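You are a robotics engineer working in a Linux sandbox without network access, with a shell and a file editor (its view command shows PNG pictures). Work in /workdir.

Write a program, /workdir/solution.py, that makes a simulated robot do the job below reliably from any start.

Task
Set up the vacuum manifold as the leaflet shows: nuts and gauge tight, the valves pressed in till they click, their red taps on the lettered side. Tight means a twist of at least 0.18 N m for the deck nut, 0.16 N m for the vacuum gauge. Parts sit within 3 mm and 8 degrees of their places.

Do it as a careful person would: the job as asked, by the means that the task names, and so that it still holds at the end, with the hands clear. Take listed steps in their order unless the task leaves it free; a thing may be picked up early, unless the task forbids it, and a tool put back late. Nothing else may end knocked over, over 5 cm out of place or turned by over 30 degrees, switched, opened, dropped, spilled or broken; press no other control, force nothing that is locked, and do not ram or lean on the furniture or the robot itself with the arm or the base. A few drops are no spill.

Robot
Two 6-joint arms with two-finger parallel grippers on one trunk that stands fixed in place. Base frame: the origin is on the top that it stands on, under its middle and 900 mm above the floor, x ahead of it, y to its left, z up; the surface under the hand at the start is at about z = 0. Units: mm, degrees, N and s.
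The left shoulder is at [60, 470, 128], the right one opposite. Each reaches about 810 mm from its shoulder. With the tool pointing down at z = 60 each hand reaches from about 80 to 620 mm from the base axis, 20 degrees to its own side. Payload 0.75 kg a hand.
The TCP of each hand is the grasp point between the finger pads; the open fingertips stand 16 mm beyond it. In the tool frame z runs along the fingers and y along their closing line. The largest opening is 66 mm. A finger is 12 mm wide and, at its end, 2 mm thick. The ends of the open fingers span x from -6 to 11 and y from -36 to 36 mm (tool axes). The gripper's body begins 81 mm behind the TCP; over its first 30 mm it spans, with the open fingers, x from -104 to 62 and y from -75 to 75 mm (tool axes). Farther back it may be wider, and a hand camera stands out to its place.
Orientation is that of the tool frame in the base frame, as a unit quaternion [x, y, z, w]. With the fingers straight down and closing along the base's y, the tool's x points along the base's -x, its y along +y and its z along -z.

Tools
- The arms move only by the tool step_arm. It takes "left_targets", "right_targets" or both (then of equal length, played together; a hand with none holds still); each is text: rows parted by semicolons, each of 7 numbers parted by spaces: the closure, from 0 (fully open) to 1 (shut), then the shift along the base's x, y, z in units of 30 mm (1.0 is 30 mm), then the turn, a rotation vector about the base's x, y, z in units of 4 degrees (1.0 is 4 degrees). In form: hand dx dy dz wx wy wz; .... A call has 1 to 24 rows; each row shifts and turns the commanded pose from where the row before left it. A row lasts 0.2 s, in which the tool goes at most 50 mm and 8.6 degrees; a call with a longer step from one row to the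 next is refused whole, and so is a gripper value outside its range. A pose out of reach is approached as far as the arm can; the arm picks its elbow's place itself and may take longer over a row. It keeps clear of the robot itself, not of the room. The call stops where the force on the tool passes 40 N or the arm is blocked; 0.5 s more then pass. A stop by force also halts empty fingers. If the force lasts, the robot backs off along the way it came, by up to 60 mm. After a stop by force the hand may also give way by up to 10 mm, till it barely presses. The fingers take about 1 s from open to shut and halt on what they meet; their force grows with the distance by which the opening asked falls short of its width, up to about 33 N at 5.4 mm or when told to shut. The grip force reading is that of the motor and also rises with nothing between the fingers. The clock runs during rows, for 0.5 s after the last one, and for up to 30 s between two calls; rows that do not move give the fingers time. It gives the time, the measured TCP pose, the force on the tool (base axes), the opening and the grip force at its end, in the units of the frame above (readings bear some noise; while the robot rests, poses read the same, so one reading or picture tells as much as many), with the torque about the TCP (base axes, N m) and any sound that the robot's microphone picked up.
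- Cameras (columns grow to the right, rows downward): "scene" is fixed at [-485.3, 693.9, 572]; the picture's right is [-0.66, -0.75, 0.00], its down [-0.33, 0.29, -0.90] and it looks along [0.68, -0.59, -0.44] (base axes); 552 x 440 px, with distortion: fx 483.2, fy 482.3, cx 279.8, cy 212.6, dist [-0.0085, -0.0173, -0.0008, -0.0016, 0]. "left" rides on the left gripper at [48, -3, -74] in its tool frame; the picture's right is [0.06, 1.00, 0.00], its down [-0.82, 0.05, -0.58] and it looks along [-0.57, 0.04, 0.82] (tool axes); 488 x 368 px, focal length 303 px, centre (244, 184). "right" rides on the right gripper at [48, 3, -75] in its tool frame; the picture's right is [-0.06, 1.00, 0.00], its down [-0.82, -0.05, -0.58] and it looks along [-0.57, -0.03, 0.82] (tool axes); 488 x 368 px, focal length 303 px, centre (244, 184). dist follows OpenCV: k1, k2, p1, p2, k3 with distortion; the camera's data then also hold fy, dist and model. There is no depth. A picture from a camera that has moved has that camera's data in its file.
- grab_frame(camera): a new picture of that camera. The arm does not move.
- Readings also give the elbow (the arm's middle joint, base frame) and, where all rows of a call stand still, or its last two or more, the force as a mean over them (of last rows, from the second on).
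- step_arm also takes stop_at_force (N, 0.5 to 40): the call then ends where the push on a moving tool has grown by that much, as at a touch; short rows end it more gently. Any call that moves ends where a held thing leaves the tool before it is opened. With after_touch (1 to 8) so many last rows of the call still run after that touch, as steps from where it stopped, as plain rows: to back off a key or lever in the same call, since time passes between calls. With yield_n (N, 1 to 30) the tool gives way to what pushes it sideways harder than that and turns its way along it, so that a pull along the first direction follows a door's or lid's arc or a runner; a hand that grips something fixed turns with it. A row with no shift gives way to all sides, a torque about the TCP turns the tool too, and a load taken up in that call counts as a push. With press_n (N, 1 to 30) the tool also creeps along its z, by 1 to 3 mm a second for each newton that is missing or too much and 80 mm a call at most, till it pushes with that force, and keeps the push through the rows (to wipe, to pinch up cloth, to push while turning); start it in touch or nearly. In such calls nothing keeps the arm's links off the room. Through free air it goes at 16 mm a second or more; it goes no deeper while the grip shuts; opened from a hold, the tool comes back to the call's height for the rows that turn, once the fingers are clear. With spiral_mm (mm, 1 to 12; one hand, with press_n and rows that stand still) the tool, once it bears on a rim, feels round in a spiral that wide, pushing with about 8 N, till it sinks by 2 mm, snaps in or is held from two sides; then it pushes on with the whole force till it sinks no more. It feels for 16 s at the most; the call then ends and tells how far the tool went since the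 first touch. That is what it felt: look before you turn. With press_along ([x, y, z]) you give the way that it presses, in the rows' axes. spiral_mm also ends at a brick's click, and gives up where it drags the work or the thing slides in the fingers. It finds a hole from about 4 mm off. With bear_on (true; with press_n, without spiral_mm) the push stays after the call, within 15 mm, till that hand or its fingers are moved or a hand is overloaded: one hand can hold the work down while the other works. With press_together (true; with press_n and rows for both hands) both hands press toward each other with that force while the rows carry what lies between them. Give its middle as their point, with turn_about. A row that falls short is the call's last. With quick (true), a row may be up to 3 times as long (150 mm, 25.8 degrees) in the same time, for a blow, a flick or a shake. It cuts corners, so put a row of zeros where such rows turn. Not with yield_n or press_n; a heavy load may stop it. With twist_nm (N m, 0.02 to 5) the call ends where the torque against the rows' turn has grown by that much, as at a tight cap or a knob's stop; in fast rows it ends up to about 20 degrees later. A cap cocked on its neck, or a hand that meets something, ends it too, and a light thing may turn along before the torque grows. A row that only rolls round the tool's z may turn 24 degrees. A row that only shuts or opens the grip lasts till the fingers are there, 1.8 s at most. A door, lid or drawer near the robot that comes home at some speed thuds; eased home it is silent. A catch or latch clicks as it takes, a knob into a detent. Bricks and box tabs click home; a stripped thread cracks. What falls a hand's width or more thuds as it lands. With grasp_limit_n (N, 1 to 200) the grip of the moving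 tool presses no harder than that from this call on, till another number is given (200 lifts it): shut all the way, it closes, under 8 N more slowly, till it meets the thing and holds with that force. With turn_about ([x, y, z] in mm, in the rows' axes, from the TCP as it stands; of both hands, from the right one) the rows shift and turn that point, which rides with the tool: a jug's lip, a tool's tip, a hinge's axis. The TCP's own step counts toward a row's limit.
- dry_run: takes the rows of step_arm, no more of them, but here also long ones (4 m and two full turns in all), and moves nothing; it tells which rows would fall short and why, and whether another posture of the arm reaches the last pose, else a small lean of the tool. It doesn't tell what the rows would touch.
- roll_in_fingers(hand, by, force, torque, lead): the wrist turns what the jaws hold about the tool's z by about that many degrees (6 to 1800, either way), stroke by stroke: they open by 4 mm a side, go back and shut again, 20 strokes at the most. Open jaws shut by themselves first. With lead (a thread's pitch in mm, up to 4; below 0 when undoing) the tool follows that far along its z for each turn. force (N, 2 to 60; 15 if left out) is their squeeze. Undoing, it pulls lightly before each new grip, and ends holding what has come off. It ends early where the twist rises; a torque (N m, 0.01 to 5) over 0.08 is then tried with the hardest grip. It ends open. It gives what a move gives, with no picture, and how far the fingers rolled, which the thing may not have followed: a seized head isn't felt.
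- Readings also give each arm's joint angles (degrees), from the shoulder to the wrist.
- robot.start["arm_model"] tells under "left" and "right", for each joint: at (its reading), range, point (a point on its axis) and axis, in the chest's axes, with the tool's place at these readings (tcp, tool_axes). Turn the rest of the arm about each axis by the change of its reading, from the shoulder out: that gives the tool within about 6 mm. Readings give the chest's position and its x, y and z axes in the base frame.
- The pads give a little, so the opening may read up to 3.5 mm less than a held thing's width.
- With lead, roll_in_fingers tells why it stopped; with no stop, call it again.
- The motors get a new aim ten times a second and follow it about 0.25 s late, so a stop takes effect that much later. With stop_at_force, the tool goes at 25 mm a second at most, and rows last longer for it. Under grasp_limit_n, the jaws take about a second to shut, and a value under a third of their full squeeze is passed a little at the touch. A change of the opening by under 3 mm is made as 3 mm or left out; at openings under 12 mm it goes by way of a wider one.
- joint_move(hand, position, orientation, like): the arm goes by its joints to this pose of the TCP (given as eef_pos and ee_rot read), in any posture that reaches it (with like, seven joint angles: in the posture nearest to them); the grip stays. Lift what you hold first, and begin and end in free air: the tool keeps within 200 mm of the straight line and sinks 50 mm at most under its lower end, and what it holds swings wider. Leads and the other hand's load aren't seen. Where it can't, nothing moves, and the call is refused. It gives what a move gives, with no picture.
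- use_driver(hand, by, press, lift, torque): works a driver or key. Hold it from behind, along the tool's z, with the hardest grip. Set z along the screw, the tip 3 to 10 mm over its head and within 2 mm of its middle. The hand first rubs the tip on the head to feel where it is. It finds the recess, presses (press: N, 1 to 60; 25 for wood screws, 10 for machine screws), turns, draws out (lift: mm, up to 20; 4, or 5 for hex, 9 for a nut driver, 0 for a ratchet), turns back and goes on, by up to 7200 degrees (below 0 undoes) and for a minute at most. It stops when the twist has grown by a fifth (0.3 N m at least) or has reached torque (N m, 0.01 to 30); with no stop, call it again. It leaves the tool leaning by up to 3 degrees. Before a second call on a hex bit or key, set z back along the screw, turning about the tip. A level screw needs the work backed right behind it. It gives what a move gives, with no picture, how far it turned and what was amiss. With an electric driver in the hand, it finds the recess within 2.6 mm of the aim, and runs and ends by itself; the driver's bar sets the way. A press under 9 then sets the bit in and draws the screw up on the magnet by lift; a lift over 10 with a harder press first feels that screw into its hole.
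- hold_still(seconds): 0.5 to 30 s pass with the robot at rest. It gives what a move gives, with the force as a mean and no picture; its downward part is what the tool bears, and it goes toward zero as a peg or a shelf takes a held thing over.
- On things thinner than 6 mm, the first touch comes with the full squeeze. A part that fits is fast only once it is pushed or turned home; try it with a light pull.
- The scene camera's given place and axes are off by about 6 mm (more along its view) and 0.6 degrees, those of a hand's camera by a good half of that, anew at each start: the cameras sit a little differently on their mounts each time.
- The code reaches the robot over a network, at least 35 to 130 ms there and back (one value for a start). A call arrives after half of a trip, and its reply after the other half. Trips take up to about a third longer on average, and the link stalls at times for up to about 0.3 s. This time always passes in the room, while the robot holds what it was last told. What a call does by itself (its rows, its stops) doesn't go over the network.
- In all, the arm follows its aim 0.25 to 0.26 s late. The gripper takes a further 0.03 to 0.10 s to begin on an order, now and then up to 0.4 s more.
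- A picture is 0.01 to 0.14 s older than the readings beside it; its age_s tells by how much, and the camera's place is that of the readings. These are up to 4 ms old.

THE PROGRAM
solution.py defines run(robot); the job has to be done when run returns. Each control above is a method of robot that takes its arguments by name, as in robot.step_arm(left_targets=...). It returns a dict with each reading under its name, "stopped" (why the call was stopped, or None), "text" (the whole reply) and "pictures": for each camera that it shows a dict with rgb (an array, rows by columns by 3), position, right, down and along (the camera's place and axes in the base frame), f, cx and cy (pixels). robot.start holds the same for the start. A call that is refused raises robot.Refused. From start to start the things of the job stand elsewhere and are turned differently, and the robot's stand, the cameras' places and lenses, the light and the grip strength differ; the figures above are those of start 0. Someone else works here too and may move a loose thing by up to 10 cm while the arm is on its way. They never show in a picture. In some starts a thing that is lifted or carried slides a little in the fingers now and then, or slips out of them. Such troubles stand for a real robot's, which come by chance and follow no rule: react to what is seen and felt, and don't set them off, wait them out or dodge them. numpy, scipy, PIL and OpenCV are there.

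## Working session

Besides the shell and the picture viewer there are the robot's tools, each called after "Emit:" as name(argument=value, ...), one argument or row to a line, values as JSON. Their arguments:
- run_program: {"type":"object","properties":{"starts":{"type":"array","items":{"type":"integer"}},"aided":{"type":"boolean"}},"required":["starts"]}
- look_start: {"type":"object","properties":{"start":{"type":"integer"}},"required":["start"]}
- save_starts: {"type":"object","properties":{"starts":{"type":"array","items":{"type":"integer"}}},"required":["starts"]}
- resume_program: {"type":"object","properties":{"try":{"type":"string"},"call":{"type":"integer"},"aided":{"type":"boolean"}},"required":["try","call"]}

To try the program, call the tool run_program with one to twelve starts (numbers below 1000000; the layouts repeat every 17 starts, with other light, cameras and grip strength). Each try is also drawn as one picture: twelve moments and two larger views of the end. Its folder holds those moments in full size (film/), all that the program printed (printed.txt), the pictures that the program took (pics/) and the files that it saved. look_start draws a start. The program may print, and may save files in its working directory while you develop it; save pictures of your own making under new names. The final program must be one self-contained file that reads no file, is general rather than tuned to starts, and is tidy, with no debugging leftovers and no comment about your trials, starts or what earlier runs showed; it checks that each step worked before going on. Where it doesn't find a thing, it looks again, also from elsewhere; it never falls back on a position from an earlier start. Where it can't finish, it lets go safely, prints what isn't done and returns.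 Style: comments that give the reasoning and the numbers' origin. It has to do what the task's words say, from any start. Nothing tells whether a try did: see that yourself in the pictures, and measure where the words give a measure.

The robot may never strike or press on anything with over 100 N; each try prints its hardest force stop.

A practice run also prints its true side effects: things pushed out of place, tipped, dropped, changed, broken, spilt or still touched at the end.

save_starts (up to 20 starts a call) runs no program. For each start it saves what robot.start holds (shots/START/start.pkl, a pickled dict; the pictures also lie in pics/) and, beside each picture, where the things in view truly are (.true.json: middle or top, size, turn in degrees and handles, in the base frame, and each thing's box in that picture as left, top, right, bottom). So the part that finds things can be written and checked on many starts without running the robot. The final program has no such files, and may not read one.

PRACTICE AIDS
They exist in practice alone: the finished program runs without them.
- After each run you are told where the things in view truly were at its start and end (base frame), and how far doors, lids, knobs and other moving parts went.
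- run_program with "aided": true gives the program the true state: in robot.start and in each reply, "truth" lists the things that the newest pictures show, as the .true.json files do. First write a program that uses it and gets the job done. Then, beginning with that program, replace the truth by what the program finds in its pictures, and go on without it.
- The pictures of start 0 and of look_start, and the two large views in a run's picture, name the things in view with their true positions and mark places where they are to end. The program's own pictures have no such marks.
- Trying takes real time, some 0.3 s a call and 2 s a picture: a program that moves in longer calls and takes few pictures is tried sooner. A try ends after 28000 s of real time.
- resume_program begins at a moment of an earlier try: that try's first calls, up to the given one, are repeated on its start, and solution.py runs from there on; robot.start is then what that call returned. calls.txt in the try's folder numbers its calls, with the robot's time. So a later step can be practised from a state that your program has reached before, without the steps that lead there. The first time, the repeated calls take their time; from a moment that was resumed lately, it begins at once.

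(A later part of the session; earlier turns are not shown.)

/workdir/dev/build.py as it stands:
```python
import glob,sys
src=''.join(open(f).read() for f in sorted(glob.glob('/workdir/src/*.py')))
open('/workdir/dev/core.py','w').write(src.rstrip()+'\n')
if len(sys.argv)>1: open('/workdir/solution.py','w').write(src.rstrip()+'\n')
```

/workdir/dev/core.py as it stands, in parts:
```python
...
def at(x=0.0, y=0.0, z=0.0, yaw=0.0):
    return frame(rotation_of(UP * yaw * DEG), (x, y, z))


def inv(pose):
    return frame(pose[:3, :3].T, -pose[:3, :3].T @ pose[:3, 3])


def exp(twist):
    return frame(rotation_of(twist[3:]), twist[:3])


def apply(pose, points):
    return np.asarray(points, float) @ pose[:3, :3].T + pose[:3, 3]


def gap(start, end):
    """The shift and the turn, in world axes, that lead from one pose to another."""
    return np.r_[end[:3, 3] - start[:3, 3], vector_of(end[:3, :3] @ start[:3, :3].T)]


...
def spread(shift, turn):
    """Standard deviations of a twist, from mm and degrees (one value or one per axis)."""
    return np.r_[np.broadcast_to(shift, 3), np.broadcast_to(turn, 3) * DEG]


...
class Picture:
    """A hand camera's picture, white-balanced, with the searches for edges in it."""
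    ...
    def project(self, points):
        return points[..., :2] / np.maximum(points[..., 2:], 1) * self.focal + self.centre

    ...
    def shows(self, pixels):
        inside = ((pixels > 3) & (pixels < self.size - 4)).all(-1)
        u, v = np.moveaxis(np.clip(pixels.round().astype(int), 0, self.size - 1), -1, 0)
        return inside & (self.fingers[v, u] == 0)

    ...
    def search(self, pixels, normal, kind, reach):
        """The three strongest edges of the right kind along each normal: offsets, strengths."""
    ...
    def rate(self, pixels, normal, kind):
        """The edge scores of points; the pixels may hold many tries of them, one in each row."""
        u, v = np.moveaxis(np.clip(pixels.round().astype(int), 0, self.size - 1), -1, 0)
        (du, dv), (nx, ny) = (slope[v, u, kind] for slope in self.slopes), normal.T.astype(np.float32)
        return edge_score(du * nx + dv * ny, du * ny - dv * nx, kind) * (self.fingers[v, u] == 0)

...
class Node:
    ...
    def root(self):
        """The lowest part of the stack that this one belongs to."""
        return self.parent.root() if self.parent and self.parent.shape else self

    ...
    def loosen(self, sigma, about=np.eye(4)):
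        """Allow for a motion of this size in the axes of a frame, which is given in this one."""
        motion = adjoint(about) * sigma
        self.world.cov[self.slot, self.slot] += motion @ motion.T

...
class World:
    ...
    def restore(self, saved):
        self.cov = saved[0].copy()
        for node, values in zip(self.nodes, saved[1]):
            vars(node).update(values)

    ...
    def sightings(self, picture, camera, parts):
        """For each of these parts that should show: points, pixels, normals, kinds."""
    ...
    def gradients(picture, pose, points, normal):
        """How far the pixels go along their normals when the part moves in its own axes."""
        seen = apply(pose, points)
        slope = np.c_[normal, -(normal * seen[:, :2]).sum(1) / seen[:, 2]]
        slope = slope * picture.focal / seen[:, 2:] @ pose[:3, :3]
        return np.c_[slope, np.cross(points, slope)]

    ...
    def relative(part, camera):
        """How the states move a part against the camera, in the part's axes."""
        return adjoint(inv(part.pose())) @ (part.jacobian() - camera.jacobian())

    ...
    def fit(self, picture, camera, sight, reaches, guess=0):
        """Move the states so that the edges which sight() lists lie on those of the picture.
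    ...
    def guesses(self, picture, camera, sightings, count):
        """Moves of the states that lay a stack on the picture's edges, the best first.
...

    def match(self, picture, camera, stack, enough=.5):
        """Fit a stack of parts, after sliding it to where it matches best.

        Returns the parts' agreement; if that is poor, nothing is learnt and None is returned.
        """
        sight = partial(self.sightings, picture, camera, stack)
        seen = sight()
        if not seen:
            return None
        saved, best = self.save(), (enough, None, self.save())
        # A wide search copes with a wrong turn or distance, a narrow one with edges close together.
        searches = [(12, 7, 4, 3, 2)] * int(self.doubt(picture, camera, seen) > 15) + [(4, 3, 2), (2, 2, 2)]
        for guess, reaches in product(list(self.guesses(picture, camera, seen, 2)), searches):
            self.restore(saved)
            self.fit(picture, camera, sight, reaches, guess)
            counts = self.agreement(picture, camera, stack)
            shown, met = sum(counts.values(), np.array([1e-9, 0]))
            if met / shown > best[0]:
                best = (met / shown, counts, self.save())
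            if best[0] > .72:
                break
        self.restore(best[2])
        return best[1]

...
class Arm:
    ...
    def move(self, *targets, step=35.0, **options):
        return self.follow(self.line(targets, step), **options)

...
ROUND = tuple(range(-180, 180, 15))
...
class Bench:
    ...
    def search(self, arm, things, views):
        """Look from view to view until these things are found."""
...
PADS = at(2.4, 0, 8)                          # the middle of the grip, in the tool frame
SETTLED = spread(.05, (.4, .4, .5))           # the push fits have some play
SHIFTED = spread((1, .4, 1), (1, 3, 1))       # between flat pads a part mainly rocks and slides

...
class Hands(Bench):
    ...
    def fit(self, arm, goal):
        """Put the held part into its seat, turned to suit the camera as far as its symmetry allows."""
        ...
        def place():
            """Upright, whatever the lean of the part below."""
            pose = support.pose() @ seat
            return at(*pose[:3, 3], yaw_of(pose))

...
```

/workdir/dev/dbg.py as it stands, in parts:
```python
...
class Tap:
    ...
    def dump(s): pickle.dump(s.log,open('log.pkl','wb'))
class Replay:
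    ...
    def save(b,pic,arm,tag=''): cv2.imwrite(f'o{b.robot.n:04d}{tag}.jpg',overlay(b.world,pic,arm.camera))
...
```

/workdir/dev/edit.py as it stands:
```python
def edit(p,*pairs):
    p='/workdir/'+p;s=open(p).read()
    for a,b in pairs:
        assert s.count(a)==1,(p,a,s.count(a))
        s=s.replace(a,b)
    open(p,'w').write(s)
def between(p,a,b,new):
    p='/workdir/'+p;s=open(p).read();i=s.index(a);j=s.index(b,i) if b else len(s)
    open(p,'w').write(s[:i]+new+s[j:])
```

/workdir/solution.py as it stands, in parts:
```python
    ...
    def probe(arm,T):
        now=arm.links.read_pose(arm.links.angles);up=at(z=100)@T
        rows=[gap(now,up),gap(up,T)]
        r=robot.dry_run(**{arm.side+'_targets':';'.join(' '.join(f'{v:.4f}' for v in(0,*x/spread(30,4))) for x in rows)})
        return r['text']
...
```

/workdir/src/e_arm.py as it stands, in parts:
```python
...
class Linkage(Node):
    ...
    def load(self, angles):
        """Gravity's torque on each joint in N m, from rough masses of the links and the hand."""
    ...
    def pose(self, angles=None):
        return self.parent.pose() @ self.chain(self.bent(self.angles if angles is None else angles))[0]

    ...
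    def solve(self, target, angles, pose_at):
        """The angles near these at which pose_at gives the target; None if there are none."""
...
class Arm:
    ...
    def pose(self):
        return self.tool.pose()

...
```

```bash
cd /workdir && cat runs/038_start44/log.txt | cut -c1-400; python - <<'E'
import pickle,re
o=pickle.load(open('/workdir/runs/038_start44/probe.pkl','rb'))
last=None
for k,t in o.items():
    m=re.findall(r'row (\d).*?: (.*?); short by ([\d.]+)',t)
    key=(k[0],k[1],k[3])
    if key!=last: print();print('yaw,ang,lean',key,end=': ');last=key
    print(k[2],[(a,b[-12:],c) for a,b,c in m] or 'ok',end='  ')
E
```

```text
left hand would fall short: row 2 (row 2: the arm would meet the robot's body; short by 33.0 mm and 0.0 degrees; no clear posture reaches the last pose from here; it does with the tool turned by [11.0, 11.0, 0.0] degrees about the base axes)
every row is in reach

yaw,ang,lean (0, -90, 0): 130 [('2', "robot's body", '79.0')]  160 [('2', "robot's body", '48.0')]  190 ok  220 ok  250 ok  
yaw,ang,lean (0, -50, 0): 130 [('2', "robot's body", '74.0')]  160 [('2', "robot's body", '47.0')]  190 ok  220 ok  250 ok  
yaw,ang,lean (0, -10, 0): 130 [('2', "robot's body", '36.0')]  160 ok  190 ok  220 ok  250 ok  
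yaw,ang,lean (-90, -90, 0): 130 [('2', "robot's body", '19.0')]  160 ok  190 ok  220 ok  250 ok  
yaw,ang,lean (-90, -50, 0): 130 [('2', "robot's body", '71.0')]  160 [('2', "robot's body", '11.0')]  190 ok  220 ok  250 ok  
yaw,ang,lean (-90, -10, 0): 130 [('2', "robot's body", '74.0')]  160 [('2', "robot's body", '37.0')]  190 ok  220 ok  250 ok  
yaw,ang,lean (-170, -90, 0): 130 [('2', "robot's body", '74.0')]  160 [('2', "robot's body", '35.0')]  190 ok  220 ok  250 ok  
yaw,ang,lean (-170, -50, 0): 130 [('2', "robot's body", '69.0')]  160 [('2', "robot's body", '43.0')]  190 ok  220 ok  250 ok  
yaw,ang,lean (-170, -10, 0): 130 [('2', "robot's body", '48.0')]  160 ok  190 ok  220 ok  250 ok  
yaw,ang,lean (90, -90, 0): 130 [('1', 'he shoulder)', '11.0')]  160 [('1', 'he shoulder)', '12.0')]  190 [('1', 'he shoulder)', '12.0')]  220 [('1', 'he shoulder)', '12.0')]  250 [('1', 'he shoulder)', '12.0')]  
yaw,ang,lean (90, -50, 0): 130 [('2', "robot's body", '71.0')]  160 [('2', "robot's body", '6.0')]  190 ok  220 ok  250 ok  
yaw,ang,lean (90, -10, 0): 130 [('2', "robot's body", '75.0')]  160 [('2', "robot's body", '40.0')]  190 ok  220 ok  250 ok  
yaw,ang,lean (0, -50, -20): 130 [('2', "robot's body", '74.0')]  160 [('2', "robot's body", '33.0')]  190 ok  
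yaw,ang,lean (0, -50, -10): 130 [('2', "robot's body", '74.0')]  160 [('2', "robot's body", '43.0')]  190 ok  
yaw,ang,lean (0, -50, 10): 130 [('2', "robot's body", '75.0')]  160 [('2', "robot's body", '52.0')]  190 ok  
yaw,ang,lean (0, -50, 20): 130 [('2', "robot's body", '75.0')]  160 [('2', "robot's body", '54.0')]  190 [('2', "robot's body", '21.0')]  
```

```bash
cd /workdir && sleep 420; cat dev/replay.out; for d in cases/*; do echo $d $(ls $d | wc -l); done
```

```text
nut 1: the base has moved
037_start34 935 102.02158664000001
tidying up: the funnel rack slipped out of the fingers
tidying up: cannot find the funnel rack
tidying up: cannot find the funnel rack
tidying up: cannot find the funnel rack
tidying up: cannot find the funnel rack
END Trouble('gave up on the tidying up')
037_start35 1164 148.958008874
valve 4: the valve 4 does not click
valve 4: the valve 4 does not click
valve 4: the valve 4 does not click
valve 4: the valve 4 does not click
valve 4: the valve 4 does not click
END Trouble('gave up on the valve 4')
037_start36 840 68.89510042399999
valve 2: the valve 2 does not click
valve 2: the valve 2 does not click
valve 2: the valve 2 does not click
valve 2: the valve 2 does not click
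valve 2: the valve 2 does not click
END Trouble('gave up on the valve 2')
037_start39 821 67.779669496
037_start37 1030 108.130007209
037_start41 977 83.961280935
037_start40 959 101.462172642
waste trough: the waste trough does not go into its place
waste trough: the waste trough slipped out of the fingers
END SystemError('lost')
037_start42 468 68.697751766
deck: the left arm did not get there: out of reach
deck: the left arm did not get there: out of reach
deck: the left arm did not get there: out of reach
deck: the left arm did not get there: out of reach
deck: the left arm did not get there: out of reach
END Trouble('gave up on the deck')
037_start44 67 28.736640706
037_start45 1063 107.527251783
cases/037_start34 182
cases/037_start35 189
cases/037_start36 127
cases/037_start37 192
cases/037_start39 115
cases/037_start40 191
cases/037_start41 186
cases/037_start42 43
cases/037_start44 12
cases/037_start45 186
```

```bash
cd /workdir && export OMP_NUM_THREADS=1 OPENBLAS_NUM_THREADS=1 && cat > dev/t_bench.py <<'E'
import sys,glob,pickle,time; sys.path.insert(0,'/workdir/dev')
from dbg import *
logs={}
def load(f):
    run,n=f.split('/')[-2],int(f.split('/')[-1][:-4].rstrip('h'))
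    if run not in logs: logs.clear();logs[run]=pickle.load(open(f'/workdir/runs/{run}/log.pkl','rb'))
    b,cam,wanted,ignored,fing=pickle.load(open(f,'rb'))
    arm=b.left if cam is b.left.camera else b.right
    pic=Picture(logs[run][n][2]['pictures'][arm.side]);pic.fingers=fing
    return b,arm,pic,wanted,ignored
def detail(w,pic,cam,stack):
    G,M=[],[];root=stack[0].root();pose=inv(cam.pose())@root.pose();P=[]
    for part,(pts,pixels,normal,kind) in w.sightings(pic,cam,stack).items():
        off=pic.search(pixels,normal,kind,3)[0];off=np.take_along_axis(off,np.abs(off).argmin(1)[:,None],1)
        M.append((np.abs(off[:,0])<.9)&(pic.rate(pixels+off*normal,normal,kind)>.2))
        p=apply(inv(root.pose())@part.pose(),pts);P.append(p);G.append(w.gradients(pic,pose,p,normal))
    return (np.vstack(G),np.concatenate(M),np.vstack(P)) if G else None
def pxerr(pic,T0,T1,G):
    return np.percentile(np.abs(G@gap(np.eye(4),inv(T0)@T1)),90)
if __name__=='__main__':
    rng=np.random.default_rng(0);rows=[]
    for k in sys.argv[1].split(','):
      for f in sorted(glob.glob('/workdir/cases/037_start%s/*.pkl'%k))[::int(sys.argv[2])]:
        b,arm,pic,wanted,ignored=load(f);w=b.world;cam=arm.camera;held=f.endswith('h.pkl')
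        if held: wanted.loosen(SHIFTED,inv(wanted.local)@PADS)
        stack=[p for p in wanted.stack() if p is not ignored];s0=w.save()
        Mo=w.relative(wanted,cam);prior=Mo@w.cov@Mo.T
        if not w.match(pic,cam,stack,0): continue
        pos=detail(w,pic,cam,stack);T0=inv(cam.pose())@wanted.pose();neg=[]
        for k in range(3):
            w.restore(s0)
            if held: d=PADS@exp(rng.normal(size=6)*spread((4,.5,5),(1,10,12)))@inv(PADS);wanted.local=d@wanted.local
            else: wanted.local=wanted.local@exp(spread((rng.choice([-1,1])*rng.uniform(8,20),rng.normal()*4,0),(0,0,rng.normal()*2)))
            if w.match(pic,cam,stack,0):
                d=detail(w,pic,cam,stack)
                e=pxerr(pic,T0,inv(cam.pose())@wanted.pose(),pos[0])
                neg.append((e,d))
        rows.append((f,wanted.name,held,prior,pos,neg))
    pickle.dump(rows,open(f'/workdir/dev/bench{sys.argv[1][:2]}.pkl','wb'))
E
(timeout 560 python dev/t_bench.py 34,35,36,37 2 & timeout 560 python dev/t_bench.py 39,40,41,45 2; wait); ls -la dev/bench*
```

```text
-rw-r--r-- 1 agent agent    82045 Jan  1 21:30 dev/bench123.pkl
-rw-r--r-- 1 agent agent 44070348 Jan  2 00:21 dev/bench34.pkl
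-rw-r--r-- 1 agent agent 43093263 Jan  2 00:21 dev/bench39.pkl
-rw-r--r-- 1 agent agent    98638 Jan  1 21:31 dev/bench456.pkl
```

```bash
cd /workdir && export OMP_NUM_THREADS=1 OPENBLAS_NUM_THREADS=1 && cat > dev/t_score.py <<'E'
import pickle,numpy as np,scipy.linalg as sl,collections
np.set_printoptions(precision=2,suppress=True,linewidth=200)
rows=pickle.load(open('dev/bench34.pkl','rb'))+pickle.load(open('dev/bench39.pkl','rb'))
def scores(d,prior):
    G,M,P=d;out=[M.mean()]
    for k,reg in((1,1),(9,1),(1,10)):
        A=G.T@G+reg*np.linalg.inv(prior*k+1e-12*np.eye(6))
        h=np.einsum('ij,ji->i',G,np.linalg.solve(A,G.T));out.append(h@M/h.sum())
    # worst direction among the three least certain
    L=np.linalg.cholesky(prior+1e-10*np.eye(6));F=G@L;u,s,v=np.linalg.svd(F,full_matrices=False)
    for n in(3,):
        U=u[:,:n];ev=np.linalg.eigvalsh(U[M].T@U[M]);out+=[ev.mean(),ev.min()]
    return np.array(out)
names='plain lev1 lev9 lev/10 mean3 min3'.split()
by=collections.defaultdict(lambda:([],[],[],[]))
for f,name,held,prior,pos,neg in rows:
    if pos is None: continue
    key=(name.rstrip(' 1234'),held);p=scores(pos,prior);by[key][0].append(p);by[key][3].append(f)
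    for e,d in neg:
        if e>4 and d is not None and len(d[1])>20: q=scores(d,prior);by[key][1].append(q);by[key][2].append(p-q)
print(names)
for key,(P,N,D,F) in by.items():
    P,N=np.array(P),np.array(N).reshape(-1,6)
    print(key,len(P),len(N));print('   pos min',P.min(0),'5%',np.percentile(P,5,0),'med',np.median(P,0),[F[i][-16:-4] for i in np.argsort(P[:,1])[:3]])
    if len(N): print('   neg max',N.max(0),'95%',np.percentile(N,95,0),'med',np.median(N,0),'mindiff',np.min(D,0))
E
python dev/t_score.py
```

```text
['plain', 'lev1', 'lev9', 'lev/10', 'mean3', 'min3']
('nut', True) 47 110
   pos min [0.56 0.6  0.6  0.6  0.63 0.44] 5% [0.66 0.7  0.7  0.71 0.71 0.51] med [0.83 0.82 0.82 0.82 0.82 0.67] ['start36/117h', 'start37/299h', 'start41/135h']
   neg max [0.68 0.76 0.77 0.74 0.72 0.49] 95% [0.59 0.56 0.56 0.57 0.56 0.35] med [0.3  0.3  0.3  0.31 0.3  0.06] mindiff [0.1  0.06 0.05 0.08 0.09 0.17]
('nut', False) 45 108
   pos min [0.73 0.73 0.7  0.72 0.74 0.51] 5% [0.74 0.74 0.73 0.73 0.76 0.56] med [0.82 0.82 0.81 0.81 0.83 0.66] ['7_start36/80', '_start37/260', '_start41/274']
   neg max [0.39 0.4  0.41 0.4  0.39 0.26] 95% [0.34 0.35 0.34 0.35 0.34 0.16] med [0.12 0.12 0.12 0.12 0.12 0.04] mindiff [0.39 0.38 0.32 0.37 0.41 0.34]
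('manifold base', False) 295 834
   pos min [0.54 0.56 0.56 0.56 0.57 0.42] 5% [0.74 0.74 0.74 0.74 0.72 0.53] med [0.84 0.84 0.84 0.84 0.83 0.75] ['_start34/460', '_start34/443', '_start37/519']
   neg max [0.84 0.64 0.64 0.66 0.73 0.56] 95% [0.6  0.53 0.52 0.52 0.51 0.21] med [0.3  0.29 0.29 0.28 0.28 0.07] mindiff [0.03 0.12 0.12 0.13 0.14 0.24]
('waste trough', False) 14 37
   pos min [0.75 0.8  0.8  0.8  0.79 0.58] 5% [0.79 0.83 0.83 0.82 0.81 0.64] med [0.86 0.87 0.87 0.87 0.88 0.8 ] ['7_start39/22', '7_start36/19', '7_start37/22']
   neg max [0.73 0.59 0.59 0.59 0.68 0.3 ] 95% [0.7  0.57 0.57 0.56 0.65 0.3 ] med [0.6  0.48 0.48 0.46 0.51 0.14] mindiff [0.14 0.28 0.28 0.29 0.2  0.37]
('waste trough', True) 13 38
   pos min [0.76 0.8  0.8  0.8  0.8  0.58] 5% [0.78 0.8  0.8  0.81 0.81 0.59] med [0.84 0.88 0.88 0.87 0.85 0.67] ['_start37/34h', '_start45/50h', '_start39/35h']
   neg max [0.79 0.53 0.52 0.58 0.74 0.66] 95% [0.66 0.47 0.47 0.49 0.6  0.18] med [0.15 0.15 0.15 0.15 0.15 0.05] mindiff [ 0.05  0.35  0.37  0.3   0.1  -0.06]
('gauge', False) 9 23
   pos min [0.77 0.76 0.76 0.77 0.77 0.57] 5% [0.78 0.76 0.76 0.78 0.77 0.58] med [0.8  0.8  0.8  0.8  0.79 0.65] ['_start34/372', '_start36/338', '_start40/347']
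   neg max [0.31 0.32 0.32 0.32 0.31 0.26] 95% [0.28 0.29 0.3  0.28 0.27 0.22] med [0.22 0.23 0.22 0.22 0.22 0.11] mindiff [0.51 0.48 0.45 0.51 0.52 0.42]
('gauge', True) 15 43
   pos min [0.48 0.54 0.54 0.54 0.52 0.28] 5% [0.62 0.65 0.65 0.65 0.68 0.4 ] med [0.83 0.83 0.83 0.83 0.83 0.7 ] ['start35/457h', 'start37/459h', 'start37/444h']
   neg max [0.53 0.58 0.58 0.58 0.59 0.39] 95% [0.46 0.44 0.44 0.44 0.46 0.35] med [0.29 0.27 0.27 0.28 0.3  0.17] mindiff [0.07 0.18 0.18 0.17 0.11 0.05]
('valve rack', False) 51 146
   pos min [0.75 0.78 0.78 0.78 0.78 0.73] 5% [0.83 0.85 0.85 0.85 0.83 0.76] med [0.88 0.9  0.9  0.89 0.89 0.82] ['_start39/513', '_start39/545', '_start34/499']
   neg max [0.56 0.57 0.57 0.56 0.58 0.25] 95% [0.39 0.47 0.46 0.47 0.43 0.18] med [0.24 0.28 0.28 0.26 0.22 0.09] mindiff [0.36 0.36 0.36 0.37 0.39 0.58]
('valve', True) 41 109
   pos min [0.53 0.49 0.49 0.49 0.51 0.12] 5% [0.68 0.71 0.71 0.71 0.69 0.6 ] med [0.78 0.79 0.79 0.79 0.78 0.72] ['start39/557h', 'start37/547h', 'start40/543h']
   neg max [0.62 0.55 0.55 0.56 0.63 0.49] 95% [0.48 0.45 0.46 0.45 0.48 0.24] med [0.2  0.19 0.2  0.19 0.19 0.07] mindiff [-0.1  -0.04 -0.04 -0.07 -0.12 -0.37]
('deck', False) 10 28
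   pos min [0.99 0.98 0.98 0.98 0.97 0.94] 5% [0.99 0.98 0.98 0.98 0.98 0.94] med [1. 1. 1. 1. 1. 1.] ['7_start36/50', '7_start34/60', '7_start40/49']
   neg max [0.48 0.49 0.46 0.49 0.5  0.2 ] 95% [0.47 0.46 0.44 0.47 0.49 0.15] med [0.44 0.42 0.4  0.42 0.43 0.1 ] mindiff [0.52 0.51 0.54 0.5  0.5  0.79]
('column', True) 35 86
   pos min [0.51 0.63 0.63 0.61 0.57 0.28] 5% [0.55 0.64 0.64 0.63 0.61 0.38] med [0.7  0.75 0.76 0.75 0.74 0.6 ] ['start37/786h', 'start37/724h', 'start37/755h']
   neg max [0.6  0.69 0.69 0.67 0.65 0.42] 95% [0.48 0.58 0.58 0.57 0.56 0.3 ] med [0.24 0.27 0.27 0.26 0.26 0.06] mindiff [0.09 0.03 0.03 0.03 0.05 0.05]
('deck', True) 13 31
   pos min [0.95 0.94 0.94 0.94 0.94 0.87] 5% [0.96 0.95 0.95 0.95 0.95 0.87] med [0.97 0.96 0.96 0.96 0.96 0.9 ] ['_start35/66h', '_start34/72h', '_start39/60h']
   neg max [0.3  0.33 0.33 0.33 0.28 0.12] 95% [0.26 0.28 0.28 0.28 0.27 0.09] med [0.07 0.06 0.06 0.06 0.07 0.02] mindiff [0.66 0.63 0.63 0.63 0.68 0.76]
('funnel rack', False) 43 122
   pos min [0.79 0.79 0.79 0.8  0.81 0.56] 5% [0.81 0.82 0.82 0.82 0.83 0.67] med [0.9  0.9  0.9  0.9  0.9  0.83] ['_start34/918', '_start41/860', 'start37/1011']
   neg max [0.82 0.7  0.69 0.68 0.64 0.27] 95% [0.74 0.62 0.6  0.6  0.55 0.21] med [0.27 0.29 0.29 0.28 0.27 0.09] mindiff [0.13 0.2  0.23 0.22 0.26 0.42]
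('funnel rack', True) 12 32
   pos min [0.81 0.79 0.79 0.79 0.75 0.61] 5% [0.81 0.8  0.8  0.8  0.77 0.61] med [0.88 0.87 0.87 0.86 0.87 0.74] ['start37/851h', 'start34/755h', 'start45/892h']
   neg max [0.7  0.74 0.74 0.71 0.72 0.56] 95% [0.48 0.53 0.54 0.51 0.53 0.34] med [0.19 0.19 0.19 0.19 0.18 0.1 ] mindiff [0.2  0.17 0.16 0.18 0.17 0.14]
('funnel', True) 37 95
   pos min [0.79 0.74 0.73 0.77 0.8  0.67] 5% [0.83 0.81 0.81 0.81 0.83 0.68] med [0.93 0.92 0.92 0.93 0.92 0.83] ['start37/872h', 'start34/809h', 'tart45/1009h']
   neg max [0.69 0.65 0.66 0.63 0.68 0.48] 95% [0.56 0.56 0.56 0.57 0.57 0.38] med [0.29 0.33 0.33 0.32 0.3  0.13] mindiff [0.27 0.24 0.23 0.26 0.25 0.19]
```

```bash
cd /workdir && export OMP_NUM_THREADS=1 OPENBLAS_NUM_THREADS=1 && cat > dev/t_score2.py <<'E'
import pickle,numpy as np
np.set_printoptions(precision=3,suppress=True,linewidth=200)
rows=pickle.load(open('dev/bench34.pkl','rb'))+pickle.load(open('dev/bench39.pkl','rb'))
D=np.pi/180
def scores(d,prior):
    G,M,P=d;o={}
    o['plain']=M.mean()
    for tag,L in(('prior',np.linalg.cholesky(prior+1e-10*np.eye(6))),('fix',np.diag([1,1,1,D,D,D]))):
        u,s,v=np.linalg.svd(G@L,full_matrices=False)
        for n in(3,4,6):
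            U=u[:,:n];ev=np.linalg.eigvalsh(U[M].T@U[M])
            if n==6 and tag=='fix': continue
            o[f'{tag}{n} (pl+min)/2']=(M.mean()+ev.min())/2;o[f'{tag}{n} geo']=np.exp(np.log(ev.clip(.01)).mean())
        # soft: unconfirmed share in the worst direction, weak directions discounted
        for reg in(3,10):
            U=u*(s/np.sqrt(s**2+reg**2));ev=np.linalg.eigvalsh(U[~M].T@U[~M]);o[f'{tag} soft{reg}']=(M.mean()+1-ev.max())/2
    return o
P,N,Dif=[],[],[]
for f,name,held,prior,pos,neg in rows:
    if pos is None or f.endswith(('39/557h.pkl','39/560h.pkl','35/457h.pkl')): continue
    p=scores(pos,prior);names=list(p);p=np.array(list(p.values()));P.append(p)
    for e,d in neg:
        if e>4 and d is not None and len(d[1])>20: q=np.array(list(scores(d,prior).values()));N.append(q);Dif.append(p-q)
P,N,Dif=map(np.array,(P,N,Dif));print(len(P),len(N))
for i,n in enumerate(names):
    t=np.percentile(P[:,i],[0,.5,2,10,50]);print(n.ljust(20),t,'neg above',[(N[:,i]>x).sum() for x in t],'neg pct',np.percentile(N[:,i],[95,99,100]),'diff',np.percentile(Dif[:,i],[0,1]))
E
python dev/t_score2.py
```

```text
678 1837
plain                [0.507 0.555 0.639 0.745 0.85 ] neg above [np.int64(199), np.int64(134), np.int64(62), np.int64(12), np.int64(0)] neg pct [0.597 0.725 0.842] diff [0.028 0.155]
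prior3 (pl+min)/2    [0.396 0.504 0.558 0.673 0.798] neg above [np.int64(88), np.int64(11), np.int64(6), np.int64(1), np.int64(0)] neg pct [0.389 0.477 0.703] diff [0.053 0.264]
prior3 geo           [0.503 0.585 0.643 0.737 0.837] neg above [np.int64(45), np.int64(12), np.int64(6), np.int64(0), np.int64(0)] neg pct [0.437 0.559 0.737] diff [0.067 0.283]
prior4 (pl+min)/2    [0.345 0.446 0.521 0.646 0.782] neg above [np.int64(152), np.int64(22), np.int64(4), np.int64(0), np.int64(0)] neg pct [0.374 0.453 0.567] diff [0.088 0.262]
prior4 geo           [0.498 0.569 0.638 0.733 0.843] neg above [np.int64(31), np.int64(10), np.int64(3), np.int64(0), np.int64(0)] neg pct [0.429 0.528 0.723] diff [0.041 0.299]
prior6 (pl+min)/2    [0.334 0.399 0.49  0.612 0.759] neg above [np.int64(122), np.int64(25), np.int64(2), np.int64(0), np.int64(0)] neg pct [0.349 0.405 0.548] diff [0.116 0.235]
prior6 geo           [0.532 0.564 0.631 0.729 0.841] neg above [np.int64(11), np.int64(6), np.int64(2), np.int64(1), np.int64(0)] neg pct [0.39  0.499 0.746] diff [0.082 0.288]
prior soft3          [0.43  0.495 0.542 0.67  0.788] neg above [np.int64(40), np.int64(7), np.int64(2), np.int64(0), np.int64(0)] neg pct [0.393 0.463 0.574] diff [0.1   0.257]
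prior soft10         [0.516 0.551 0.601 0.709 0.814] neg above [np.int64(45), np.int64(31), np.int64(14), np.int64(0), np.int64(0)] neg pct [0.467 0.577 0.668] diff [0.086 0.207]
fix3 (pl+min)/2      [0.393 0.49  0.565 0.672 0.799] neg above [np.int64(120), np.int64(27), np.int64(5), np.int64(1), np.int64(0)] neg pct [0.412 0.505 0.748] diff [0.067 0.248]
fix3 geo             [0.494 0.577 0.653 0.739 0.837] neg above [np.int64(59), np.int64(20), np.int64(5), np.int64(1), np.int64(0)] neg pct [0.446 0.578 0.758] diff [0.067 0.257]
fix4 (pl+min)/2      [0.364 0.451 0.512 0.646 0.783] neg above [np.int64(125), np.int64(21), np.int64(7), np.int64(1), np.int64(0)] neg pct [0.382 0.465 0.65 ] diff [0.091 0.232]
fix4 geo             [0.473 0.563 0.619 0.734 0.838] neg above [np.int64(54), np.int64(14), np.int64(6), np.int64(0), np.int64(0)] neg pct [0.44  0.543 0.722] diff [0.042 0.275]
fix soft3            [0.393 0.492 0.539 0.659 0.78 ] neg above [np.int64(116), np.int64(19), np.int64(5), np.int64(0), np.int64(0)] neg pct [0.406 0.49  0.582] diff [0.081 0.214]
fix soft10           [0.503 0.559 0.587 0.696 0.806] neg above [np.int64(79), np.int64(38), np.int64(27), np.int64(2), np.int64(0)] neg pct [0.488 0.604 0.753] diff [0.047 0.181]
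```

```bash
cd /workdir && export OMP_NUM_THREADS=1 OPENBLAS_NUM_THREADS=1 && cp dev/core.py dev/core_old.py && python - <<'E'
import sys;sys.path.insert(0,'dev')
from edit import *
between('src/d_world.py','    def match(self, picture',None,'''    def widen(self, part, camera):
        """Take the part's place against the camera as three times less certain."""
        motion = self.relative(part, camera)
        shared = self.cov @ motion.T
        self.cov = self.cov + 8 * shared @ np.linalg.solve(motion @ shared + np.eye(6) * 1e-9, shared.T)

    def match(self, picture, camera, stack, enough=.53, rounds=2):
        """Fit a stack of parts, after sliding it to where it matches best.

        Short of a good fit, a second round searches more widely and has to do clearly better.
        Returns each part's counts of points; if none fits, nothing is learnt and None is returned.
        """
        sight = partial(self.sightings, picture, camera, stack)
        seen = sight()
        if not seen:
            return None
        start, best = self.save(), (enough, None, self.save())
        for handicap in (0, .07)[:rounds]:
            if best[0] > .68:
                break
            self.restore(start)
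            if handicap:
                self.widen(stack[0].root(), camera)
            saved = self.save()
            # A long reach copes with a wrong turn or distance, a short one with edges close together.
            searches = [(12, 7, 4, 3, 2)] * int(handicap or self.doubt(picture, camera, seen) > 15)
            for guess, reaches in product(list(self.guesses(picture, camera, seen, 2)),
                                          searches + [(4, 3, 2), (2, 2, 2)]):
                self.restore(saved)
                self.fit(picture, camera, sight, reaches, guess)
                score, counts = self.agreement(picture, camera, stack)
                if score - handicap > best[0]:
                    best = (score - handicap, counts, self.save())
                if best[0] > .72:
                    break
        self.restore(best[2])
        return best[1]

    def agreement(self, picture, camera, stack):
        """A score from 0 to 1, and for each part how many points should show and lie on an edge.

        A long part fits along its sides even in the wrong place.  So the score is the share of
        the evidence that the picture bears out, as a geometric mean over the six ways to move.
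        """
        counts, evidence, root = {}, np.zeros((2, 6, 6)), stack[0].root().pose()
        for part, (points, pixels, normal, kind) in self.sightings(picture, camera, stack).items():
            offset = picture.search(pixels, normal, kind, 3)[0]
            offset = np.take_along_axis(offset, np.abs(offset).argmin(1)[:, None], 1)
            met = (np.abs(offset[:, 0]) < .9) & (picture.rate(pixels + offset * normal, normal, kind) > .2)
            counts[part] = np.array([len(pixels), met.sum()])
            rows = self.gradients(picture, inv(camera.pose()) @ root, apply(inv(root) @ part.pose(), points), normal)
            evidence += [rows.T @ rows, rows.T * np.maximum(met, .01) @ rows]
        whole, borne = np.linalg.det(evidence + np.eye(6) * 1e-3)
        return (borne / whole) ** (1 / 6) * bool(counts), counts

    def update(self, picture, camera, wanted=None, ignored=None):
        """Learn from a picture, stack by stack; returns the lowest parts of those that fit."""
        stacks = {}
        parts = [part for part in self.parts() if part is not ignored]
        for part, seen in self.sightings(picture, camera, parts).items():
            stacks.setdefault(part.root(), {})[part] = seen
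        sizes = {root: sum(len(seen[0]) for seen in stack.values()) for root, stack in stacks.items()}
        fitted = []
        for root in sorted(stacks, key=sizes.get, reverse=True):
            doubt = self.doubt(picture, camera, stacks[root])
            seen = apply(inv(camera.pose()) @ root.pose(), root.shape.rows[:, :3])
            share = picture.shows(picture.project(seen)).mean()
            # A glimpse of a thing can fit in a wrong place, so it only counts where well foreseen.
            if sizes[root] >= 30 and (root is wanted or doubt < (20 if share > .6 else 8)):
                if self.match(picture, camera, list(stacks[root]), rounds=1 + (root is wanted)):
                    fitted.append(root)
        return fitted
''')
edit('src/d_world.py',("int(handicap or self.doubt(picture, camera, seen) > 15)","int(handicap > 0 or self.doubt(picture, camera, seen) > 15)"))
edit('src/g_hands.py',("SHIFTED = spread((1, .4, 1), (1, 3, 1)) ","SHIFTED = spread((1, .4, 1), (1, 3, 2)) "))
E
python dev/build.py; cat > dev/t_rec.py <<'E'
# recovery benchmark: truth = unperturbed fit; perturb; count right / wrong / rejected
import sys; sys.path.insert(0,'/workdir/dev')
if sys.argv[1]=='old':
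    import core_old;sys.modules['core']=core_old
from t_bench import *
import collections
rng=np.random.default_rng(1);res=collections.defaultdict(lambda:np.zeros(4))
for k in sys.argv[2].split(','):
  for f in sorted(glob.glob('/workdir/cases/037_start%s/*.pkl'%k))[int(sys.argv[4])::int(sys.argv[3])]:
    b,arm,pic,wanted,ignored=load(f);w=b.world;cam=arm.camera;held=f.endswith('h.pkl')
    if held: wanted.loosen(SHIFTED,inv(wanted.local)@PADS)
    stack=[p for p in wanted.stack() if p is not ignored];s0=w.save()
    if not w.match(pic,cam,stack): print('miss',f[-18:]);continue
    G=detail(w,pic,cam,stack)[0];T0=inv(cam.pose())@wanted.pose()
    for kind in('small','far'):
        w.restore(s0)
        if held:
            if kind=='far': continue
            flat=wanted.hold.yaws is not ROUND and 'valve' not in wanted.name
            d=PADS@exp(rng.normal(size=6)*spread((2.5,.2,3),(.3,6,0 if flat else 8)))@inv(PADS);wanted.local=d@wanted.local
        elif kind=='small': wanted.local=wanted.local@exp(rng.normal(size=6)*spread((7,5,0),(0,0,1.5)))
        else: a=rng.uniform(0,6.3)*rng.integers(2);wanted.local=wanted.local@at(*rng.uniform(30,100)*np.array([np.cos(a),np.sin(a)]),0,0)
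        t=time.time();ok=w.match(pic,cam,stack)
        if not ok and held and sys.argv[1]=='old': wanted.loosen(SHIFTED*3,inv(wanted.local)@PADS);ok=w.match(pic,cam,stack)
        t=time.time()-t
        e=pxerr(pic,T0,inv(cam.pose())@wanted.pose(),G)
        res[wanted.name.rstrip(' 1234'),held,kind][0 if ok and e<2.5 else 1 if ok else 2]+=1;res[wanted.name.rstrip(' 1234'),held,kind][3]+=t
        if ok and e>=2.5 and sys.argv[1]!='old': print('wrong',f[-18:],wanted.name,kind,'%.1f'%e,'%.2f'%w.agreement(pic,cam,stack)[0])
for k in sorted(res): print(k,res[k][:3].astype(int),'%.2fs'%(res[k][3]/res[k][:3].sum()))
print('total',sum(res.values()))
E
(timeout 570 python dev/t_rec.py old 34,36,37,40,45 3 0 > dev/rec_old.out & timeout 570 python dev/t_rec.py new 34,36,37,40,45 3 0 > dev/rec_new.out; wait); cat dev/rec_old.out dev/rec_new.out
```

```text
miss 037_start34/75.pkl
miss 037_start40/66.pkl
miss 037_start45/83.pkl
('column', True, 'small') [14  1  0] 0.35s
('deck', False, 'far') [0 1 4] 0.22s
('deck', False, 'small') [4 0 1] 0.10s
('deck', True, 'small') [4 0 0] 0.20s
('funnel', True, 'small') [11  3  0] 0.22s
('funnel rack', False, 'far') [ 0  3 20] 0.31s
('funnel rack', False, 'small') [14  3  6] 0.18s
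('funnel rack', True, 'small') [1 1 1] 0.75s
('gauge', False, 'far') [0 0 3] 0.21s
('gauge', False, 'small') [1 1 1] 0.25s
('gauge', True, 'small') [5 0 0] 0.18s
('manifold base', False, 'far') [  0  10 109] 0.49s
('manifold base', False, 'small') [62  8 49] 0.34s
('nut', False, 'far') [ 0  0 20] 0.16s
('nut', False, 'small') [15  0  5] 0.11s
('nut', True, 'small') [18  4  0] 0.23s
('valve', True, 'small') [16  2  1] 0.29s
('valve rack', False, 'far') [ 0  2 23] 0.47s
('valve rack', False, 'small') [19  0  6] 0.21s
('waste trough', False, 'far') [0 1 5] 0.25s
('waste trough', False, 'small') [5 0 1] 0.14s
('waste trough', True, 'small') [4 4 0] 0.13s
total [193.   44.  255.  162.1]
miss 7_start34/127h.pkl
wrong 037_start34/60.pkl deck far 87.6 0.63
wrong 7_start34/697h.pkl column 3 small 2.6 0.61
miss 037_start34/75.pkl
wrong 7_start34/898h.pkl funnel 4 small 9.3 0.68
wrong 37_start36/33h.pkl waste trough small 2.7 0.84
wrong 37_start36/35h.pkl waste trough small 2.7 0.85
wrong 037_start37/38.pkl waste trough far 188.3 0.55
wrong 37_start37/550.pkl manifold base far 181.5 0.91
wrong 37_start37/626.pkl valve rack far 79.7 0.56
wrong 37_start37/839.pkl funnel rack far 305.8 0.55
wrong 37_start37/855.pkl funnel rack far 281.6 0.66
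wrong 37_start37/860.pkl funnel rack far 110.8 0.72
wrong 7_start37/908h.pkl funnel 2 small 4.3 0.76
wrong 37_start37/953.pkl manifold base far 55.1 0.63
wrong 37_start40/152.pkl manifold base far 216.4 0.61
wrong 7_start40/372h.pkl gauge small 6.9 0.66
miss 037_start40/66.pkl
wrong 37_start40/727.pkl manifold base far 80.5 0.56
miss 037_start45/83.pkl
wrong 37_start45/880.pkl funnel rack far 144.5 0.72
('column', True, 'small') [14  1  0] 0.38s
('deck', False, 'far') [0 1 4] 0.66s
('deck', False, 'small') [5 0 0] 0.27s
('deck', True, 'small') [4 0 0] 0.19s
('funnel', True, 'small') [12  2  0] 0.23s
('funnel rack', False, 'far') [ 0  4 19] 0.88s
('funnel rack', False, 'small') [23  0  0] 0.28s
('funnel rack', True, 'small') [3 0 0] 0.15s
('gauge', False, 'far') [0 0 3] 0.66s
('gauge', False, 'small') [3 0 0] 0.30s
('gauge', True, 'small') [4 1 0] 0.42s
('manifold base', False, 'far') [  0   4 115] 1.47s
('manifold base', False, 'small') [105   0  14] 0.76s
('nut', False, 'far') [ 0  0 20] 0.41s
('nut', False, 'small') [20  0  0] 0.24s
('nut', True, 'small') [19  0  2] 0.41s
('valve', True, 'small') [19  0  0] 0.52s
('valve rack', False, 'far') [ 0  1 24] 1.30s
('valve rack', False, 'small') [25  0  0] 0.43s
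('waste trough', False, 'far') [0 1 5] 0.72s
('waste trough', False, 'small') [6 0 0] 0.29s
('waste trough', True, 'small') [6 2 0] 0.42s
total [268.    17.   206.   396.37]
```

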